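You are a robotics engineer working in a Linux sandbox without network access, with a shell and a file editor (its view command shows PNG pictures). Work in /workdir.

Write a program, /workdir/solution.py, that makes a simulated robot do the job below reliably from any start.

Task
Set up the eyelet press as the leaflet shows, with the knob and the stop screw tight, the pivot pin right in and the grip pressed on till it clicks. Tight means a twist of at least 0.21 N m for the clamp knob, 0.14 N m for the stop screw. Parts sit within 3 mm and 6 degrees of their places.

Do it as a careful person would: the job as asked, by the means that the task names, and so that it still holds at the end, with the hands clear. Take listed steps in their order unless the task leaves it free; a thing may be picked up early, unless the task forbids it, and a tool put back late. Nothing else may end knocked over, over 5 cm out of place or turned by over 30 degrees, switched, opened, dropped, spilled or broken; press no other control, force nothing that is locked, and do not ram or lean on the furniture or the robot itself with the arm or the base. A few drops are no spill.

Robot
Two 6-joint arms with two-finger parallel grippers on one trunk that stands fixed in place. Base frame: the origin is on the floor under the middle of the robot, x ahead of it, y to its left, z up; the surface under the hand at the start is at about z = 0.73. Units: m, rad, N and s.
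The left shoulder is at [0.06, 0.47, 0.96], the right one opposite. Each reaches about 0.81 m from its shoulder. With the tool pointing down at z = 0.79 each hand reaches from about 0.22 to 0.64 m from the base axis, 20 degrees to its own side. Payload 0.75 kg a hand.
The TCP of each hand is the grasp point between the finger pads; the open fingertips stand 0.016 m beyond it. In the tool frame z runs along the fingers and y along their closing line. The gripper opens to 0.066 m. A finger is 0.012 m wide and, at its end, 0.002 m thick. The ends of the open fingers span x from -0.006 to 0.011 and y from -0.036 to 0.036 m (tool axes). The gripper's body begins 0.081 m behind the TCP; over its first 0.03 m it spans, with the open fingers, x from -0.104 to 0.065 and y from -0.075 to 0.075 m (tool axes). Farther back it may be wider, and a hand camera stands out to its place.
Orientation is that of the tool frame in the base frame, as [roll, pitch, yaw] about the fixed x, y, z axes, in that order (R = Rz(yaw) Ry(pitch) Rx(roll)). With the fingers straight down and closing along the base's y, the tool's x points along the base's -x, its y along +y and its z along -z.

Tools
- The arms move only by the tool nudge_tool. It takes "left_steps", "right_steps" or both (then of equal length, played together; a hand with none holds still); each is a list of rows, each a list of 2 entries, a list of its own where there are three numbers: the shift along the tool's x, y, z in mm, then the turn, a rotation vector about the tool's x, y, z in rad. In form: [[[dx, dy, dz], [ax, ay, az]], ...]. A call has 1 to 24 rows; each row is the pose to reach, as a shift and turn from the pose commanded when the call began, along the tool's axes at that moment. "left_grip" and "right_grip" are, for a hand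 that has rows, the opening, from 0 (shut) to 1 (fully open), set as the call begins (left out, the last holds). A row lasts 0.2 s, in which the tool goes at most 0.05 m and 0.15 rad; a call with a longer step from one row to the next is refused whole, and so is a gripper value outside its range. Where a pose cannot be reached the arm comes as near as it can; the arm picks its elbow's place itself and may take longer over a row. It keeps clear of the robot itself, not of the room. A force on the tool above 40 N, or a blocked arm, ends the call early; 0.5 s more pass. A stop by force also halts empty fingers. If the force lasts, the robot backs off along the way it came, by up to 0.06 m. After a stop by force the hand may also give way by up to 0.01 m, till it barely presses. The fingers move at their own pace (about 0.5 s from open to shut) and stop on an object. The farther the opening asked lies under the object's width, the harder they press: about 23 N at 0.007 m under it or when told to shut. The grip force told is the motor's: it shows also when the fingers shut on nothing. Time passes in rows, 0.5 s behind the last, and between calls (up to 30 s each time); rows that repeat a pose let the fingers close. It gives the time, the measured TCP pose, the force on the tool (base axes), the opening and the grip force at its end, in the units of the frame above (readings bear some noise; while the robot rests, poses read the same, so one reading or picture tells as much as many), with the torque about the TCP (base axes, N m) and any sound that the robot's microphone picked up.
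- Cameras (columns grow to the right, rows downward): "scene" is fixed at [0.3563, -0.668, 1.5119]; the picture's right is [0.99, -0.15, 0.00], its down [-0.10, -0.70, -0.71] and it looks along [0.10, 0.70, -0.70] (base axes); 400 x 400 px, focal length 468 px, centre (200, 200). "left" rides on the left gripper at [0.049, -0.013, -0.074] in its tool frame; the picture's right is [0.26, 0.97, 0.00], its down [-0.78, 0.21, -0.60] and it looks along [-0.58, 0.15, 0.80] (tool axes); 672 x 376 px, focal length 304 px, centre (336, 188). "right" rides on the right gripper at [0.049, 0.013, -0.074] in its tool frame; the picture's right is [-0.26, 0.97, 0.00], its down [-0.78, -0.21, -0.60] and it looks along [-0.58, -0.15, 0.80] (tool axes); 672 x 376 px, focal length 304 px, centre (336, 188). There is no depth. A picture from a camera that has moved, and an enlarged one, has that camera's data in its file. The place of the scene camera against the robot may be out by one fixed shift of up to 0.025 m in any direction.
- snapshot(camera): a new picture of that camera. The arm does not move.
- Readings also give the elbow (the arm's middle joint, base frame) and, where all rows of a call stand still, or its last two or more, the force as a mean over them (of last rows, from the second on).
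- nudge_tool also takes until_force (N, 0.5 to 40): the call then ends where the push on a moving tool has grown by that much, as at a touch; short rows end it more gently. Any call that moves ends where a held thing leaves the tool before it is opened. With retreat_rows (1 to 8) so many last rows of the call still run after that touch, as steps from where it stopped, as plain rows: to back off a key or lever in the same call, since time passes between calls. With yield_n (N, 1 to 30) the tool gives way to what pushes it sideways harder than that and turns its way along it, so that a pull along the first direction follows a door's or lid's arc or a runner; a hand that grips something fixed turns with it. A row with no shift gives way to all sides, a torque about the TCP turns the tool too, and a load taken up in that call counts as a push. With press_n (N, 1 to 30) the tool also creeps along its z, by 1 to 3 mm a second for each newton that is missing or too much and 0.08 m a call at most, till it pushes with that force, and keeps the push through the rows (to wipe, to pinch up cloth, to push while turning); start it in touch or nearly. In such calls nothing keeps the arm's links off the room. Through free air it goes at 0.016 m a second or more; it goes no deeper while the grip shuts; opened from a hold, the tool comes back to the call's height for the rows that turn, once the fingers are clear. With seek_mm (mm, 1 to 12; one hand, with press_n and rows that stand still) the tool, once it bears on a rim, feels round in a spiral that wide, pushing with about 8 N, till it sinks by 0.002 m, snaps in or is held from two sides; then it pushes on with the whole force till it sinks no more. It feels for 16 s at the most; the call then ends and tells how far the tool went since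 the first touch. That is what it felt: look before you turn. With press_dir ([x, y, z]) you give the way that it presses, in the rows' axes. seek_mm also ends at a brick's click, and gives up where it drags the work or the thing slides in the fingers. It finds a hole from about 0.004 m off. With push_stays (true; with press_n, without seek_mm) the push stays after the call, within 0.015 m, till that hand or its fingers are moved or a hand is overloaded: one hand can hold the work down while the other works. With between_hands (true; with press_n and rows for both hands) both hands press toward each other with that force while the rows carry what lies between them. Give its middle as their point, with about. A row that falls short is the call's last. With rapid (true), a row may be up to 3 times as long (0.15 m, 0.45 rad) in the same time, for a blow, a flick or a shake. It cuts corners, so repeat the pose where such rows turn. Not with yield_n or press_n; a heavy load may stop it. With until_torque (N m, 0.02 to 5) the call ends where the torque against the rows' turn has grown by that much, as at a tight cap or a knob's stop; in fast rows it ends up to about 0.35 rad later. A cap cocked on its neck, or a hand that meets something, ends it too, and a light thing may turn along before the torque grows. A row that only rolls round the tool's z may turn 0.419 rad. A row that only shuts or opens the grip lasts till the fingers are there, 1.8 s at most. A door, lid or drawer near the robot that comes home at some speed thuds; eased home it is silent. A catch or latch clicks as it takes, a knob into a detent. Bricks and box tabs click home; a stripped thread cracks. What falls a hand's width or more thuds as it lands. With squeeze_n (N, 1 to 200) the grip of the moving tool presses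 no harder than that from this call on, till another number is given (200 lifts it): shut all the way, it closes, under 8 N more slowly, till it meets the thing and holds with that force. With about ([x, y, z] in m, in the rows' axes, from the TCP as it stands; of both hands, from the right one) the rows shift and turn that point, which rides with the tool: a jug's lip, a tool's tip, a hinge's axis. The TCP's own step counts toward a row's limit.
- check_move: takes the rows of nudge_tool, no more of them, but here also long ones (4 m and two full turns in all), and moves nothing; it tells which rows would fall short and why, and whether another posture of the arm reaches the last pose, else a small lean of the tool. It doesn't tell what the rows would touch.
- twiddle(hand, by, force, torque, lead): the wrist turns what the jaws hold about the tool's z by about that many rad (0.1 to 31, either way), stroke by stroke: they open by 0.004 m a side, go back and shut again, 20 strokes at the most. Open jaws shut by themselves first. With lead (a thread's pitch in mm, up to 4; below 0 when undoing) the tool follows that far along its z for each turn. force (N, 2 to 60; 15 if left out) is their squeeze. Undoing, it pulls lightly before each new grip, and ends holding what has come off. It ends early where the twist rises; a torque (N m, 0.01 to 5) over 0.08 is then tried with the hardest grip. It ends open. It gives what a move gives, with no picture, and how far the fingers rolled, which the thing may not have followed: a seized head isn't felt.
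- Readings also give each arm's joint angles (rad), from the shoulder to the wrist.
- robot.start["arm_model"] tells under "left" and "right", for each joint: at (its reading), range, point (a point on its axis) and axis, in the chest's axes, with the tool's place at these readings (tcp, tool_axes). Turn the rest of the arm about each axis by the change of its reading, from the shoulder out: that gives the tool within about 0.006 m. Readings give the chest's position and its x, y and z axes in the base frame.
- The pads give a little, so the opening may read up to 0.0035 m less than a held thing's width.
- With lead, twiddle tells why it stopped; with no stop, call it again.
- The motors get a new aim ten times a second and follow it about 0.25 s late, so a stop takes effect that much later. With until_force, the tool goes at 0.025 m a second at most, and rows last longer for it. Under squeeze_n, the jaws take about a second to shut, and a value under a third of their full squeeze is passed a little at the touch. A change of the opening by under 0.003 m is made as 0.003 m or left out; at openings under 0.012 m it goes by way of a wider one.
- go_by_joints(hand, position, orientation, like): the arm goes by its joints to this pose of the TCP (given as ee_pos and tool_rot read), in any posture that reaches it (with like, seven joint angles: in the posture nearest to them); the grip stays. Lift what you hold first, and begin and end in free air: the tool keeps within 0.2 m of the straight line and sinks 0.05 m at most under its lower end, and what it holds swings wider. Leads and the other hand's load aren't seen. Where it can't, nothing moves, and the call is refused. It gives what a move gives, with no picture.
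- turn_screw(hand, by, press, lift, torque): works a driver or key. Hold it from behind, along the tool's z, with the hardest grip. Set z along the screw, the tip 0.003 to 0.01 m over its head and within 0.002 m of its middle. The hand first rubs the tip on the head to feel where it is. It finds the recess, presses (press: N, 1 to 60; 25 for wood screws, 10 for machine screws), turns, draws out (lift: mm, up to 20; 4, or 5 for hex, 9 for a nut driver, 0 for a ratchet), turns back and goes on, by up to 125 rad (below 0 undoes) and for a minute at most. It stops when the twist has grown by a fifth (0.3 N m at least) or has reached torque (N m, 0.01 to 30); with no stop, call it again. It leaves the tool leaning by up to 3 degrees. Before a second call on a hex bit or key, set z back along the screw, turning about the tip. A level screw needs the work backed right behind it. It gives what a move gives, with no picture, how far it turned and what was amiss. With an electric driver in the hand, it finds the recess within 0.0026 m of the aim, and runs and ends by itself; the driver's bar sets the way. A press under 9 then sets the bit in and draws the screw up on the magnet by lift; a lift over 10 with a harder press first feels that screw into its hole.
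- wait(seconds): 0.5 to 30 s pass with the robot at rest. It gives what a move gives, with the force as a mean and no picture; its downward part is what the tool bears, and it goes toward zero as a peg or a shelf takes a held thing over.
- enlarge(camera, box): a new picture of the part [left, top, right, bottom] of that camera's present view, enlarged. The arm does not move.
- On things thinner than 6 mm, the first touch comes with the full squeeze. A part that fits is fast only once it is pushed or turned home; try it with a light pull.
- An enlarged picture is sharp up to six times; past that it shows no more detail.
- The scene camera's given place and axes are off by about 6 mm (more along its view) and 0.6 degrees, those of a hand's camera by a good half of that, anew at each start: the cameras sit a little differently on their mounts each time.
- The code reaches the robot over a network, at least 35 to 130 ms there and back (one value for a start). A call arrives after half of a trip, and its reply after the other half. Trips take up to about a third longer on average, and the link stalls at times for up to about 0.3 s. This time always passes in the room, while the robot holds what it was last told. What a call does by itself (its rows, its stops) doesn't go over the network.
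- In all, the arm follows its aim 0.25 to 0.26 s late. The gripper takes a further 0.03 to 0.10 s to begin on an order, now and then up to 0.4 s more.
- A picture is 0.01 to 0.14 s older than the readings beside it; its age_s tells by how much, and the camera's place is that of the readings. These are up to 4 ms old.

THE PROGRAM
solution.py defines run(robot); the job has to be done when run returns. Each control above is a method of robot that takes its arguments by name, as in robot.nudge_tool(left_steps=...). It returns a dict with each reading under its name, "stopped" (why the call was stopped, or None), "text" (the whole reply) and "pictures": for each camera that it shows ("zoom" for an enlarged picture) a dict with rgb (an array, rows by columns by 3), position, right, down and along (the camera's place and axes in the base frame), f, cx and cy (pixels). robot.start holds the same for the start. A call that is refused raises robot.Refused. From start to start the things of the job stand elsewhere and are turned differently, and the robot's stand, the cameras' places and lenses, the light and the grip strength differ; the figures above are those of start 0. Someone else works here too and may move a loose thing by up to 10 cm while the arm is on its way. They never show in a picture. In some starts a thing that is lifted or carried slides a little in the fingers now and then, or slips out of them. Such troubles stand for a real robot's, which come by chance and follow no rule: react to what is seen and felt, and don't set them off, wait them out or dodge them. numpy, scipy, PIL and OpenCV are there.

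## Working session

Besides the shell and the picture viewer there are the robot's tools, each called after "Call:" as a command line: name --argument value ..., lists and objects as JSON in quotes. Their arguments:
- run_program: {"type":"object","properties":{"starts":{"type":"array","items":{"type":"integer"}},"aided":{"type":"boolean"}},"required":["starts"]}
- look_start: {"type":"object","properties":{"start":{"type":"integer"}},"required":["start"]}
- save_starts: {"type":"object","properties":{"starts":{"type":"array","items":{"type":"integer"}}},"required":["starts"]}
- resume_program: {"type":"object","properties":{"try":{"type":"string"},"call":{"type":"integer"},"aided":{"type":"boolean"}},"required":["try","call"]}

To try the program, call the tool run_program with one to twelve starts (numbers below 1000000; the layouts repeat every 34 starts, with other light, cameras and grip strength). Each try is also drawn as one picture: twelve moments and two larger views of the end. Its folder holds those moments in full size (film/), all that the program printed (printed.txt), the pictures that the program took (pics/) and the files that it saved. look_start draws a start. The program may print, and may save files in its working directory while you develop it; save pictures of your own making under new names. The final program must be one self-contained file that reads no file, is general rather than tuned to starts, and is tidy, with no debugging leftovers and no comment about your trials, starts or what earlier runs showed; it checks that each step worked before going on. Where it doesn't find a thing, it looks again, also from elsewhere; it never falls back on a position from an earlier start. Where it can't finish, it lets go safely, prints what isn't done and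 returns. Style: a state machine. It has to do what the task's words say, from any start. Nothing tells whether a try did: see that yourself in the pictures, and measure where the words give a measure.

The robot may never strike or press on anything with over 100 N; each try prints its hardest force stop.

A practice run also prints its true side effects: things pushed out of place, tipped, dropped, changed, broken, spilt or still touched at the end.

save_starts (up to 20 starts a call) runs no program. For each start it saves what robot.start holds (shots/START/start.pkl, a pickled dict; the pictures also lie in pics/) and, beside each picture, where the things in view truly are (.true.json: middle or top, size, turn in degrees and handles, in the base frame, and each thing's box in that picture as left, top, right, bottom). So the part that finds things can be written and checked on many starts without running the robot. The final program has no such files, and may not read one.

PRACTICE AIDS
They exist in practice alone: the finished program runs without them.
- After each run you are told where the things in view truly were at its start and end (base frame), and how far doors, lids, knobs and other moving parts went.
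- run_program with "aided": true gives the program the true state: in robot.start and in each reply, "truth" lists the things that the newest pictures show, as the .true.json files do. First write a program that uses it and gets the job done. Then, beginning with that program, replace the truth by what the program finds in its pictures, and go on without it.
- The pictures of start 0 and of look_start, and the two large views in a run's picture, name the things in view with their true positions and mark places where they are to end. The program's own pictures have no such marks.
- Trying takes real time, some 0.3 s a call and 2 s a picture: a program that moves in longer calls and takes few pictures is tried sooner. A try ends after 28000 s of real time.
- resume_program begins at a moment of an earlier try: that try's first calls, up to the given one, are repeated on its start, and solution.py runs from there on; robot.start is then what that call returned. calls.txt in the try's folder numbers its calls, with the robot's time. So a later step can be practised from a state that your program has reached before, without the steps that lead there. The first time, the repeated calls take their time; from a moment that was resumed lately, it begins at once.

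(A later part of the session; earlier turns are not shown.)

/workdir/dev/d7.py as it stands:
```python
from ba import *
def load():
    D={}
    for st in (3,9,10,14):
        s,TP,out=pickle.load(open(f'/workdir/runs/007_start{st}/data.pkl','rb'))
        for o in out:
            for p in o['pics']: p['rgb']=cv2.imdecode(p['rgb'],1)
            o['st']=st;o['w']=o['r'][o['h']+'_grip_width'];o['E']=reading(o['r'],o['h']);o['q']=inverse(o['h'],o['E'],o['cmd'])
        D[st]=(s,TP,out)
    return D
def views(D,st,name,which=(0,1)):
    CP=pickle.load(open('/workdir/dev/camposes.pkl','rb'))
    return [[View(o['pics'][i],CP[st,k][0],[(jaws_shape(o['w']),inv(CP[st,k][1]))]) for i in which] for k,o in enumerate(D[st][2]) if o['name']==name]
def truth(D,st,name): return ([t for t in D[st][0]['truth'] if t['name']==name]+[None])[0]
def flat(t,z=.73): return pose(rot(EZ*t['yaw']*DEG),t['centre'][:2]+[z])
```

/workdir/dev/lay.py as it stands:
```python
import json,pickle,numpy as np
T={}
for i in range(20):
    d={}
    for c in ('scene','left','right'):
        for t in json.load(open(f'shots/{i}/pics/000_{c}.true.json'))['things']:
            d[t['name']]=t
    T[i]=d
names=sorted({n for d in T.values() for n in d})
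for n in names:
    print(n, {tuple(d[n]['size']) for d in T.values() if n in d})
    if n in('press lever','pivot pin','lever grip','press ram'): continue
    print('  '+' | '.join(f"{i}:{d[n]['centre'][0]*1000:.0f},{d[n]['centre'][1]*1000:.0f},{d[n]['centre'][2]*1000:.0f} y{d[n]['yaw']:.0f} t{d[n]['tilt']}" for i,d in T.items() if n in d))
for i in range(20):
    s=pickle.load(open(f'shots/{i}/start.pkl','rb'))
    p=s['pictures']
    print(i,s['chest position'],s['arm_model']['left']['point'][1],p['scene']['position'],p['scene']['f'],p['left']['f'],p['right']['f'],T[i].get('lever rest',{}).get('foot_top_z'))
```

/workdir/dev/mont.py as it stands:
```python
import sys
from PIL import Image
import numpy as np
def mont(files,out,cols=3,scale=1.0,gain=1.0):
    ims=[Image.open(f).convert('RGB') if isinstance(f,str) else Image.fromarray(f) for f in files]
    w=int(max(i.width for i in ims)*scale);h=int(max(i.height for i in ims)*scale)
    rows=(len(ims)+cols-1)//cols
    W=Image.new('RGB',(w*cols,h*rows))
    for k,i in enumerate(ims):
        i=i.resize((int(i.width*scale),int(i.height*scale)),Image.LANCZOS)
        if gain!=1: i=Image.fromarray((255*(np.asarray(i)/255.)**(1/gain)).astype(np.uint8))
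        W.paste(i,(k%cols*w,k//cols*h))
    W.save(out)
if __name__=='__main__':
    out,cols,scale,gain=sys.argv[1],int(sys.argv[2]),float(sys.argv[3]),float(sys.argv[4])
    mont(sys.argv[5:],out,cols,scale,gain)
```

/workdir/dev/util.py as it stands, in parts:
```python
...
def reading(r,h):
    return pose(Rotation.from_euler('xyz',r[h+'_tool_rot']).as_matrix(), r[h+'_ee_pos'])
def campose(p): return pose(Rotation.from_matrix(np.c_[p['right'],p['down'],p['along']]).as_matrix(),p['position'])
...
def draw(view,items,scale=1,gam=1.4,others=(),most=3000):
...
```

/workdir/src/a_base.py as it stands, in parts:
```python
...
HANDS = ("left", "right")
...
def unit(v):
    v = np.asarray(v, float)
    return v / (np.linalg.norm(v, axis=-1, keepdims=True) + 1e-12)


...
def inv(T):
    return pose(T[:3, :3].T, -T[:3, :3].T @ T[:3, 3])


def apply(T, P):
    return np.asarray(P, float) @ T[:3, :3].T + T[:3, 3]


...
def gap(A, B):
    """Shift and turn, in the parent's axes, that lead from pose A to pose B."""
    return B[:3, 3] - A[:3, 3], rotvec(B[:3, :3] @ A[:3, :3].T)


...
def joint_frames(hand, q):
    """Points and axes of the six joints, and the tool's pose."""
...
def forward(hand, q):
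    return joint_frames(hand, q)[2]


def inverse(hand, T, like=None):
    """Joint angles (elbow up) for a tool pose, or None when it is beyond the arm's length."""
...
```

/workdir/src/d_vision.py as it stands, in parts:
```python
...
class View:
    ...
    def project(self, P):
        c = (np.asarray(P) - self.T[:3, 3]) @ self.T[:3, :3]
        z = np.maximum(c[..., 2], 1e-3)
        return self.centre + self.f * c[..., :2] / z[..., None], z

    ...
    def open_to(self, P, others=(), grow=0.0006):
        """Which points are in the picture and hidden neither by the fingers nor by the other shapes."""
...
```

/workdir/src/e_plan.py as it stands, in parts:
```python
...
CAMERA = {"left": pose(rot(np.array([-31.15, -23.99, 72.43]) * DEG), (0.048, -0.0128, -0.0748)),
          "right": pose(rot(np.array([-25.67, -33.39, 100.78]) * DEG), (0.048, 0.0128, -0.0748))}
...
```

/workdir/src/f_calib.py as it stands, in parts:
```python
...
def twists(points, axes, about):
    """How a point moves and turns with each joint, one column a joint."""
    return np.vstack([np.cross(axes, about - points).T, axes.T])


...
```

```bash
cd /workdir; cat > dev/k3.py <<'E'
from util import *
for st in (3,9):
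    q0,log=pickle.load(open(f'runs/009_start{st}/log.pkl','rb'))
    A=[l for l in log if l[0]=='A']
    for j in range(6):
        e=np.array([(l[2][j]-l[1][j])*1000 for l in A]);d=np.rint(np.diff([l[2][j] for l in A])/.001534).astype(int)
        print(j+1,''.join('.' if v==0 else str(v) if v>0 else chr(96-v) for v in d),e[:16].mean().round(1),e[-10:].mean().round(1))
    for tag in('B1','B2','C1','C2','G'):
        e=np.array([(l[2]-l[1])*1000 for l in log if l[0]==tag]);p=np.array([gap(forward('right',l[1]),forward('right',l[2]))[0]*1000 for l in log if l[0]==tag])
        print(tag,e.mean(0).round(1),e.std(0).round(1),p.std(0))
    # torque model
    X=[];Y=[]
    for l in log:
        P,Ax,T=joint_frames('right',l[2]);r=l[3];Y.append(twists(P,Ax,T[:3,3]).T@np.r_[r.get('right_mean force',r['right_ft_force']),r['right_torque']]);X.append(l[2]-l[1])
    X=np.array(X);Y=np.array(Y)
    print([ (np.polyfit(X[:,j],Y[:,j],1).round(2).tolist(), np.std(Y[:,j]-np.polyval(np.polyfit(X[:,j],Y[:,j],1),X[:,j])).round(2).item()) for j in range(6)])
    print(np.std([inverse('right',reading(l[3],'right'))-l[2] for l in log],0)*1000)
E
python3 dev/k3.py
```

```text
1 .b...aaaa..aa.........1.12.1..12...1.1.3...3...2..11...1..311..1. 2.5 -2.5
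2 ....c...a.a..aab.........1...........................3.1.1.4..... 42.3 5.7
3 aaaca......ea......113......3.1...11.31.1.3.1...1.53......2..3... 8.5 9.2
4 ..e.e3.1..e.11f4...3.a1a.b.11c..c2.7.........14..a1.a81c3..c..a8.3 2.1 -0.6
5 ....h2..a.a...c..a...a7.........2......7.....2.......5.1..a6.a... 7.8 -2.2
6 ....3caba..aba.....2.11.25.e3.331.f..312.123b..11.53g.13.14113g.. 1.1 0.5
B1 [-0.5 21.3 12.3 -0.2 -2.4  0.2] [1.4 3.1 2.5 2.3 2.3 2.4] [0.65 0.73 2.01]
B2 [-0.4 23.5 13.5  2.7 -0.   0.5] [1.9 3.4 2.5 2.  2.  2.6] [0.7  0.89 1.59]
C1 [-4.6  3.1  7.4  0.1 -6.7 -5.4] [1.8 4.2 6.9 4.4 4.6 4.8] [0.92 1.04 1.19]
C2 [-3.6  5.3  6.4  2.5 -5.4 -4.5] [1.6 1.5 2.7 2.8 2.7 3.6] [0.73 0.51 1.09]
G [-2.5  4.7  0.7 -0.2 -2.  -3.4] [1.1 0.5 1.6 1.9 1.1 1.7] [0.43 0.46 0.84]
[([78.87, 0.05], 0.39), ([107.97, -2.18], 0.81), ([162.16, -1.98], 1.57), ([12.15, -0.1], 0.19), ([29.97, -0.36], 0.78), ([4.09, -0.01], 0.05)]
[0.68 0.7  1.   1.32 1.29 1.4 ]
1 aba..aaa..a.a..........31.1.3.1..1.111.2...12.1..21...1.1..2...11 1.8 -1.1
2 .cb...c....a.ca......................1.............13....1..3..11 41.5 4.6
3 ac..bc....e..........3..1.1...3....3.1131....3..3..1..13..23....3 6.9 10.6
4 11.g3.b1e.3e3fa.2.b9....c1.3.a7.ca5..c3da7.aaa8abc..7..111ab19.ac 2.1 -1.4
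5 a.cb11d..11b.ca.1..a1a..6..2..a1..1.11a..5..2.a..14.3..a...a5.... 6.5 -3.1
6 cb.3cb..1ac2b3.1a.3h21.31.3.13h.31.1.4.51c1323g333....1c.315.h.15 -0.2 1.3
B1 [-0.4 21.6 11.8  0.8 -1.9  0.8] [0.9 2.8 1.7 3.4 2.  3.4] [0.56 0.59 1.76]
B2 [-0.1 22.7 12.4  1.7  0.5  1.9] [1.2 1.1 1.9 3.5 2.7 2.5] [0.66 0.61 1.07]
C1 [-1.3  4.6  6.3 -1.6 -6.5  0.4] [1.9 1.4 3.2 3.8 2.7 3.7] [0.69 0.44 1.39]
C2 [-2.1  4.   7.4 -0.3 -5.4 -0.4] [0.9 1.5 2.  3.4 2.  2.6] [0.58 0.3  0.57]
G [-2.2  5.5  3.   0.8 -0.5 -0.1] [0.7 1.9 2.  2.4 3.9 1.1] [0.43 0.37 1.  ]
[([73.16, 0.02], 0.36), ([106.7, -2.24], 0.77), ([168.21, -2.01], 1.44), ([18.31, -0.08], 0.17), ([24.28, -0.44], 0.69), ([1.08, -0.0], 0.04)]
[0.66 0.78 0.99 1.32 1.2  1.66]
```

```bash
cd /workdir && cat > dev/k4.py <<'E'
from util import *
q0,log=pickle.load(open(f'runs/009_start9/log.pkl','rb'))
for l in log[36:56]:
    r=l[3];P,Ax,T=joint_frames('right',l[2]);tau=twists(P,Ax,T[:3,3]).T@np.r_[r['right_ft_force'],r['right_torque']]
    print(((inverse('right',reading(r,'right'))-l[1])*1000).round(1),((l[2]-l[1])*1000).round(0),tau)
print(log[40][3]['text'])
E
python3 dev/k4.py
```

```text
[-3.  19.9  2.2  6.1 -2.7 -4.9] [-3. 20.  1.  5. -1. -5.] [-0.22 -0.16 -0.55 -0.16 -0.48 -0.04]
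[-1.4 19.4  3.5  2.8 -1.3 -2.5] [-2. 19.  4.  4. -2. -5.] [ 0.23 -0.55 -2.13 -0.08 -1.22  0.03]
[-1.7 17.4  4.6  1.9 -2.4 -4.3] [-1. 18.  3.  3. -1. -6.] [-0.06 -0.05 -0.32  0.03 -0.42  0.04]
[-1.5 16.8  2.9 -1.8 -2.2 -1. ] [ 0. 18.  3. -2.  0. -1.] [-0.37 -1.26 -2.39 -0.24 -1.17  0.04]
[-2.5 16.5  3.7  3.  -3.3 -3.5] [-1. 17.  4.  1. -3. -2.] [ 0.1  -1.38 -2.64 -0.29 -1.22 -0.02]
[ 1.1 15.1  7.1 -7.5 -5.   8.3] [ 1. 16.  7. -6. -4.  5.] [ 0.01 -0.6  -1.03 -0.03 -0.61  0.03]
[ 0.4 13.9  7.8 -8.  -5.6  7.3] [ 0. 15.  7. -8. -5.  6.] [-0.12 -1.47 -2.61 -0.2  -1.23  0.04]
[-1.  13.4  6.2  1.7 -1.1  1.8] [-1. 14.  6.  1.  1.  1.] [-0.24 -0.03  0.78 -0.04  0.37 -0.03]
[-1.4 12.7  4.8 -1.4 -1.2  4.2] [-2. 13.  5. -0.  0.  2.] [ 0.2  -1.1  -1.59 -0.11 -0.71 -0.01]
[-0.7 11.   4.8 -2.2 -2.5  5.2] [-1. 12.  4. -3. -1.  5.] [-0.33 -1.76 -2.39 -0.26 -0.87  0.04]
[ 1.   9.9  3.7 -4.8 -0.4  8.1] [ 1. 11.  3. -5.  1.  7.] [-0.7  -1.51 -1.5  -0.22 -0.71  0.04]
[ 1.5  9.1  5.6 -9.3 -1.2 11.4] [ 0. 10.  6. -8.  0. 10.] [-0.13 -1.46 -1.63 -0.17 -0.61  0.  ]
[ 1.8  8.4  4.   1.1 -0.2  3. ] [ 1.  9.  5.  3. -2. -2.] [ 0.09 -1.47 -1.1   0.01 -0.43  0.07]
[ 0.   6.3  5.1 -0.9 -4.2  2.4] [ 0.  8.  4. -0. -3.  1.] [-0.16 -2.28 -2.44 -0.2  -0.94  0.04]
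[-0.3  6.2  8.3 -3.6 -3.3  4.9] [-1.  7.  8. -4. -4.  5.] [-0.22 -0.92 -0.13 -0.02  0.02  0.01]
[  1.7   6.1   6.9 -10.   -5.   11.8] [ 1.  6.  7. -9. -4.  9.] [-0.26 -1.68 -1.71 -0.18 -0.67  0.03]
[ 1.4  6.3  5.5 -8.   2.2  7.5] [  2.   5.   6. -10.   1.   8.] [ 0.15 -1.19  0.13  0.03  0.2   0.  ]
[ 0.5  5.2  5.6 -9.5  0.3  7.2] [  1.   6.   7. -11.   0.   7.] [-0.4  -2.48 -2.33 -0.33 -0.75 -0.01]
[ 0.5  7.4  5.3 -1.2  1.   6.5] [ 0.  9.  6. -1.  4.  6.] [-0.31 -0.73  0.42 -0.08  0.33 -0.01]
[-0.5  6.4  4.3 -2.2 -0.   5.5] [-1.  8.  5. -2.  3.  5.] [-0.24 -1.99 -1.92 -0.28 -0.69 -0.02]
time_s: 45.1
left_ee_pos: [0.2513, 0.5735, 1.0692]
left_tool_rot: [3.14, 0.017, -2.644]
left_ft_force: [8.9, 3.6, 6.4]
left_torque: [-0.22, 0.23, 0.02]
left_grip_width: 0.0659
left_finger_force: 0.1
left_joint angles: [-0.494, -0.478, 0.0, 1.998, -0.002, 1.606, 0.003]
left_elbow: [-0.015, 0.429, 1.254]
right_ee_pos: [0.4297, -0.056, 1.036]
right_tool_rot: [-3.107, 0.712, -2.508]
right_ft_force: [4.0, 5.0, 3.7]
right_torque: [-0.19, 0.05, -0.09]
right_grip_width: 0.0659
right_finger_force: 0.2
right_joint angles: [0.922, 0.258, 0.0, 1.473, -0.326, 0.754, 0.463]
right_elbow: [0.1408, -0.3631, 1.235]
right joints allow a turn about the tool's z of: [2.618, -3.491]
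chest position: [-0.0, 0.0001, 0.96]
chest axes: [[1.0, 0.0, 0.0], [0.0, 1.0, 0.0], [0.0, 0.0, 1.0]]
```

```bash
cd /workdir
cat > dev/v12.py <<'E'
from d7 import *
D=load();CP=pickle.load(open('dev/camposes.pkl','rb'));c=[]
for st in D:
    X=apply(CP[st],[0,.044,.155])
    for vv in views(D,st,'press'):
        v=vv[1]
        if v.open_to(X+np.array([[0,0,.025],[0,0,-.02]])).all(): c.append((unit(apply(inv(CP[st]),v.T[:3,3])-[0,.044,.155]),v,X))
ims=[]
for d in ([0,-1,.3],[0,-1,1],[0,-.3,1],[0,.3,1],[0,1,1],[0,1,.3],[-1,0,.3],[-1,-1,.5]):
    k=max(range(len(c)),key=lambda i:c[i][0]@unit(d));e,v,X=c.pop(k);uv,z=v.project(X);n=int(.075*v.f/z);print(e,end='')
    ims.append(cv2.resize(cv2.getRectSubPix(draw(v,[],gam=1.7),(n,n),tuple(uv)),(280,280),interpolation=cv2.INTER_CUBIC))
mont(ims,'pics/m.png',4)
E
rm pics/m*.png; python3 dev/v12.py
```

```text
[-0.03 -0.79  0.61][-0.08 -0.77  0.64][-0.01 -0.15  0.99][-0.04  0.47  0.88][0.09 0.56 0.82][0.23 0.94 0.26][-0.97  0.05  0.23][-0.81 -0.51  0.29]
```

View /workdir/pics/m.png

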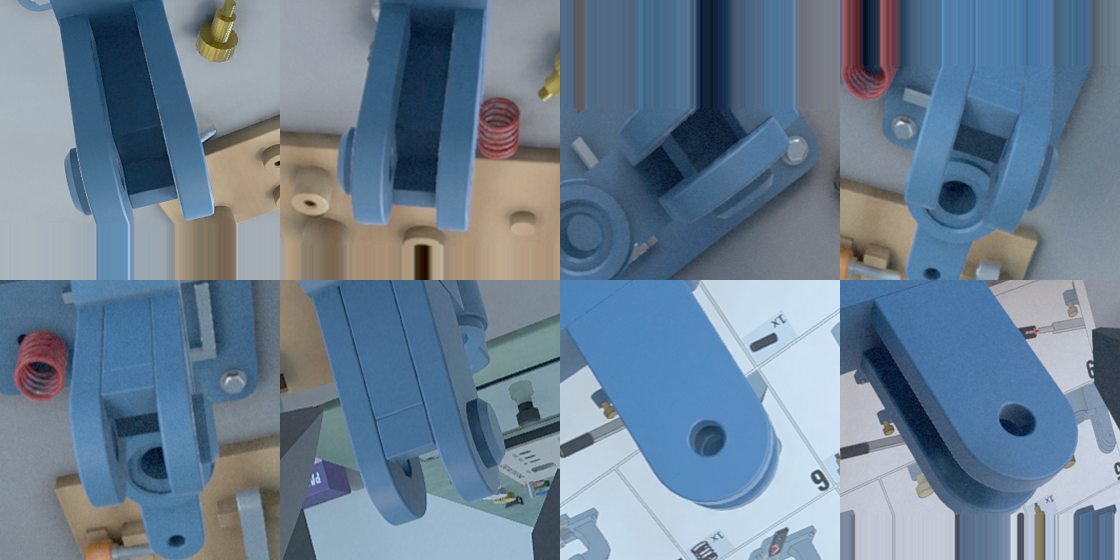

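```bash
cd /workdir && python3 - <<'E'
import sys;sys.path.insert(0,'dev')
from util import *
for h in HANDS:
    X=[]
    for i in range(20):
        s=pickle.load(open(f'shots/{i}/start.pkl','rb'))
        X.append(np.r_[np.concatenate(gap(CAMERA[h],inv(reading(s,h))@campose(s['pictures'][h])))*1000,s['pictures'][h]['f'],np.array(s[h+'_ee_pos'])*1000])
    print(np.min(X,0),np.max(X,0),sep='\n')
E
python3 dev/k2.py | tail -9; python3 dev/lay.py | tail -20 | cut -c1-70 | sort -k2 | awk '{print $2,$3,$4,$5,$6,$7}' | sort | uniq -c | sort -rn | head -30 | awk '{print $4,$5,$6,$7}' | sort | uniq -c
```

```text
[  -2.36   -0.63    0.05   -1.26   -1.14   -1.75  304.1   263.9    -0.5  1022.5 ]
[   0.41    0.35    3.05    2.53    2.05    1.81  304.1   390.3   325.8  1133.9 ]
[  -0.05   -0.67   -0.81   -1.62   -1.75   -1.88  304.1   270.5  -366.9  1022.4 ]
[   1.68   -0.15    0.65    2.44    2.07    2.11  304.1   365.6    -8.   1151.1 ]
3 l -0.2 0.0 3.6 0.0 (3.0) | -0.6 3.4 11.9 1.2 (3.2) | 1.1 1.2 11.3 -0.6 (5.5) | -0.6 10.5 2.7 9.0 (3.4) | 1.2 7.1 4.7 1.2 (3.9) | 0.3 0.3 3.7 2.5 (4.7) | 
3 r 0.7 0.0 3.5 0.0 (1.8) | 9.4 1.8 5.0 2.1 (2.9) | -7.9 4.8 -0.3 2.4 (4.8) | -1.1 7.8 3.6 11.3 (4.0) | -1.3 0.7 7.5 -8.1 (3.9) | 0.0 0.6 7.5 1.3 (3.2) | 
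9 l -0.1 0.0 3.9 0.0 (1.0) | 3.2 3.1 13.4 1.4 (3.3) | -10.3 4.9 0.3 4.1 (4.7) | -1.2 15.6 6.0 -1.5 (4.8) | 0.1 8.5 7.5 -4.5 (3.6) | 1.8 -4.2 5.2 1.5 (4.7) | 
9 r 0.4 0.0 4.1 0.0 (1.8) | -0.1 3.1 4.1 2.3 (2.4) | -2.8 3.5 -6.8 5.0 (3.8) | 0.6 8.8 5.1 3.3 (2.6) | -1.1 9.4 5.9 4.9 (3.6) | 0.1 0.8 6.1 -0.3 (3.2) | 
10 l 0.5 0.0 5.3 0.0 (4.2) | 4.1 2.7 15.0 0.9 (4.7) | 16.3 -3.6 -5.7 5.2 (3.6) | -1.0 5.3 6.0 -2.4 (5.9) | -0.0 6.7 6.6 11.8 (4.2) | -0.2 5.7 7.8 0.8 (5.5) | 
10 r 0.6 0.0 3.2 0.0 (1.6) | 14.5 1.5 19.2 0.2 (4.4) | -34.1 11.2 11.3 -1.6 (8.1) | 0.8 8.8 2.6 18.8 (3.7) | -0.1 1.6 2.6 8.2 (5.2) | 0.7 0.0 5.7 1.6 (4.2) | 
14 l 0.3 0.0 4.0 0.0 (2.0) | 8.5 2.0 8.4 1.8 (3.5) | -11.3 6.2 -2.4 4.1 (4.7) | 1.0 8.1 5.2 2.7 (5.1) | -1.0 -6.3 6.2 7.6 (4.2) | -0.4 3.3 6.9 -4.9 (6.2) | 
14 r -0.2 0.0 4.7 0.0 (2.1) | 5.4 2.7 13.9 1.2 (2.8) | -4.3 2.7 13.8 -1.0 (4.9) | 0.6 6.9 5.3 1.4 (5.5) | 0.2 0.9 5.1 3.2 (4.2) | -1.4 -1.2 5.9 1.0 (6.0) | 
[1.6  2.04 2.78 1.62 2.57 2.62] [0.   6.73 2.99 0.18 0.14 0.01]
      2 0.9598] [0.06, 0.47, 0.0]
      7 0.9599] [0.06, 0.47, 0.0]
      5 0.9601] [0.06, 0.47, 0.0]
      5 0.96] [0.06, 0.47, 0.0]
```

```bash
cd /workdir && python3 - <<'E'
import sys;sys.path.insert(0,'dev')
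from d7 import *
for h in HANDS:
    X=[]
    for i in range(20):
        s=pickle.load(open(f'shots/{i}/start.pkl','rb'))
        X.append(gap(CAMERA[h],inv(reading(s,h))@campose(s['pictures'][h]))[0]*1000)
    print(np.array(X).T.round(1))
D=load()
for st in D:
    for h in HANDS:
        X=[np.concatenate(gap(CAMERA[h],inv(o['E'])@campose(o['pics'][1])))*1000 for o in D[st][2] if o['h']==h];print(st,h,np.median(X,0),np.std(X,0))
        X=np.array([inverse(h,campose(o['pics'][1])@inv(CAMERA[h])) for o in D[st][2] if o['h']==h]);print('   ',abs(np.exp(1j*X*4096).mean(0)))
print({k:v for k,v in D[3][2][0]['pics'][1].items() if k!='rgb'})
E
cat dev/t2.py | head -40
```

```text
[[-0.3 -0.  -0.3 -0.1 -0.4 -0.1 -0.2 -0.4  0.2  0.4 -0.5 -0.4 -0.2 -0.2 -0.1 -0.2 -2.4 -0.3 -0.3 -0.2]
 [-0.3 -0.3 -0.5 -0.1 -0.4 -0.6 -0.5 -0.4 -0.5 -0.6 -0.5 -0.3 -0.5 -0.5 -0.4 -0.4  0.3 -0.5 -0.3 -0.2]
 [ 0.3  0.1  0.4  0.2  0.3  0.1  0.2  0.3  0.3  0.5  0.3  0.1  0.4  0.4  0.2  0.5  3.1  0.3  0.5  0.4]]
[[ 0.2  0.1  0.3  0.4  0.4  0.1  0.3  0.3 -0.   0.3  0.4  1.7  0.4  0.2  0.3  0.1  0.3 -0.   0.5  0.2]
 [-0.2 -0.3 -0.4 -0.3 -0.3 -0.4 -0.5 -0.4 -0.6 -0.2 -0.7 -0.3 -0.6 -0.3 -0.2 -0.3 -0.5 -0.6 -0.5 -0.2]
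 [-0.6 -0.3 -0.7 -0.8 -0.4 -0.5 -0.4 -0.2 -0.3 -0.7 -0.2  0.7 -0.5 -0.5 -0.5 -0.5 -0.4 -0.5 -0.2 -0.8]]
3 left [-0.11 -0.42  0.6   1.99 -0.82  0.32] [0.28 0.36 0.55 2.28 1.72 1.89]
    [0.13 0.18 0.09 0.16 0.19 0.12]
3 right [ 0.36 -0.44 -0.38  0.99  0.75 -0.13] [0.39 0.26 0.5  1.31 1.87 2.36]
    [0.07 0.08 0.17 0.05 0.03 0.1 ]
9 left [ 0.2  -0.54  0.8   0.21  0.23 -1.15] [0.5  0.43 0.54 1.71 1.52 2.2 ]
    [0.1  0.16 0.16 0.16 0.21 0.12]
9 right [ 0.43 -0.41 -0.37 -1.05 -0.24 -0.99] [0.41 0.34 0.57 1.66 1.85 2.41]
    [0.17 0.16 0.18 0.2  0.15 0.09]
10 left [-0.05 -0.36  0.58 -1.26 -0.7  -0.12] [0.54 0.38 0.65 1.65 1.75 2.54]
    [0.18 0.16 0.05 0.11 0.2  0.16]
10 right [ 0.3  -0.29 -0.35 -0.16 -1.51  1.37] [0.44 0.46 0.55 1.83 2.18 2.85]
    [0.2  0.19 0.12 0.07 0.18 0.13]
14 left [-0.02 -0.39  0.38  0.83 -1.98 -0.56] [0.39 0.4  0.5  2.45 1.91 2.21]
    [0.12 0.18 0.1  0.05 0.08 0.08]
14 right [ 0.48 -0.3  -0.34  0.81  1.02 -0.47] [0.42 0.43 0.46 1.53 2.51 2.19]
    [0.03 0.15 0.13 0.11 0.15 0.26]
{'position': array([0.31, 0.17, 1.03]), 'right': array([ 0.65,  0.75, -0.11]), 'down': array([ 0.52, -0.34,  0.78]), 'along': array([ 0.55, -0.57, -0.61]), 'f': 762.3, 'cx': 336.0, 'cy': 340.9, 'age_s': 0.035}
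import time, os, pickle
def reading(r,h):
    return pose(Rotation.from_euler('xyz',r[h+'_tool_rot']).as_matrix(), r[h+'_ee_pos'])
def proj(p,X):
    d=np.asarray(X)-p['position'];z=d@p['along']
    return np.array([p['cx']+p['f']*(d@p['right'])/z,p['cy']+p['f']*(d@p['down'])/z]),z
def run(robot):
    s=robot.start;p=s['pictures']['scene'];out=[]
    def zoom(tag,X,rad):
        uv,z=proj(p,X);r=max(34,rad*p['f']/z)
        uv=np.clip(uv,r,400-r)
        q=robot.enlarge(camera='scene',box=[int(uv[0]-r),int(uv[1]-r),int(uv[0]-r)+int(2*r),int(uv[1]-r)+int(2*r)])
        out.append((tag,q))
    for h in HANDS:
        zoom(h,apply(reading(s,h),[-0.02,0,-0.08]),0.13)
        zoom(h+'tip',apply(reading(s,h),[0,0,-0.03]),0.06)
    for h in HANDS:
        T=pose(tool_axes(SIDE[h]*-1.0,0),[0.2,-SIDE[h]*0.7,1.1])
        robot.go_by_joints(hand=h,position=list(T[:3,3]),orientation=list(Rotation.from_matrix(T[:3,:3]).as_euler('xyz')))
    r=robot.snapshot(camera='scene');p=r['pictures']['scene'];out.append(('full',r))
    im=p['rgb'].astype(float)+8
    m=((im[...,2]/im[...,0]>1.9)&(im[...,2]>50)&(im[...,2]/im[...,1]>1.3)).astype(np.uint8)
    n,l,st,c=cv2.connectedComponentsWithStats(m);k=1+np.argmax(st[1:,4])
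    d=p['along']+p['right']*(c[k,0]-200)/p['f']+p['down']*(c[k,1]-200)/p['f']
    X=p['position']+d*(0.78-p['position'][2])/d[2]
    print(X.round(3))
    zoom('press',X+[0,0,0.02],0.12)
    zoom('presshi',X+[0,0,0.07],0.06)
    zoom('presslo',X+[-0.01,-0.03,-0.03],0.06)
    for t in r['truth']:
        if t['name'] in('die shoe','eyelet die','return spring','press ram','clamp knob','stop screw','pivot pin','lever grip','tooling rack','lever rest'):
            zoom(t['name'],t['centre'],max(t['size'])*0.62)
    pickle.dump((s,out),open('data.pkl','wb'))
```

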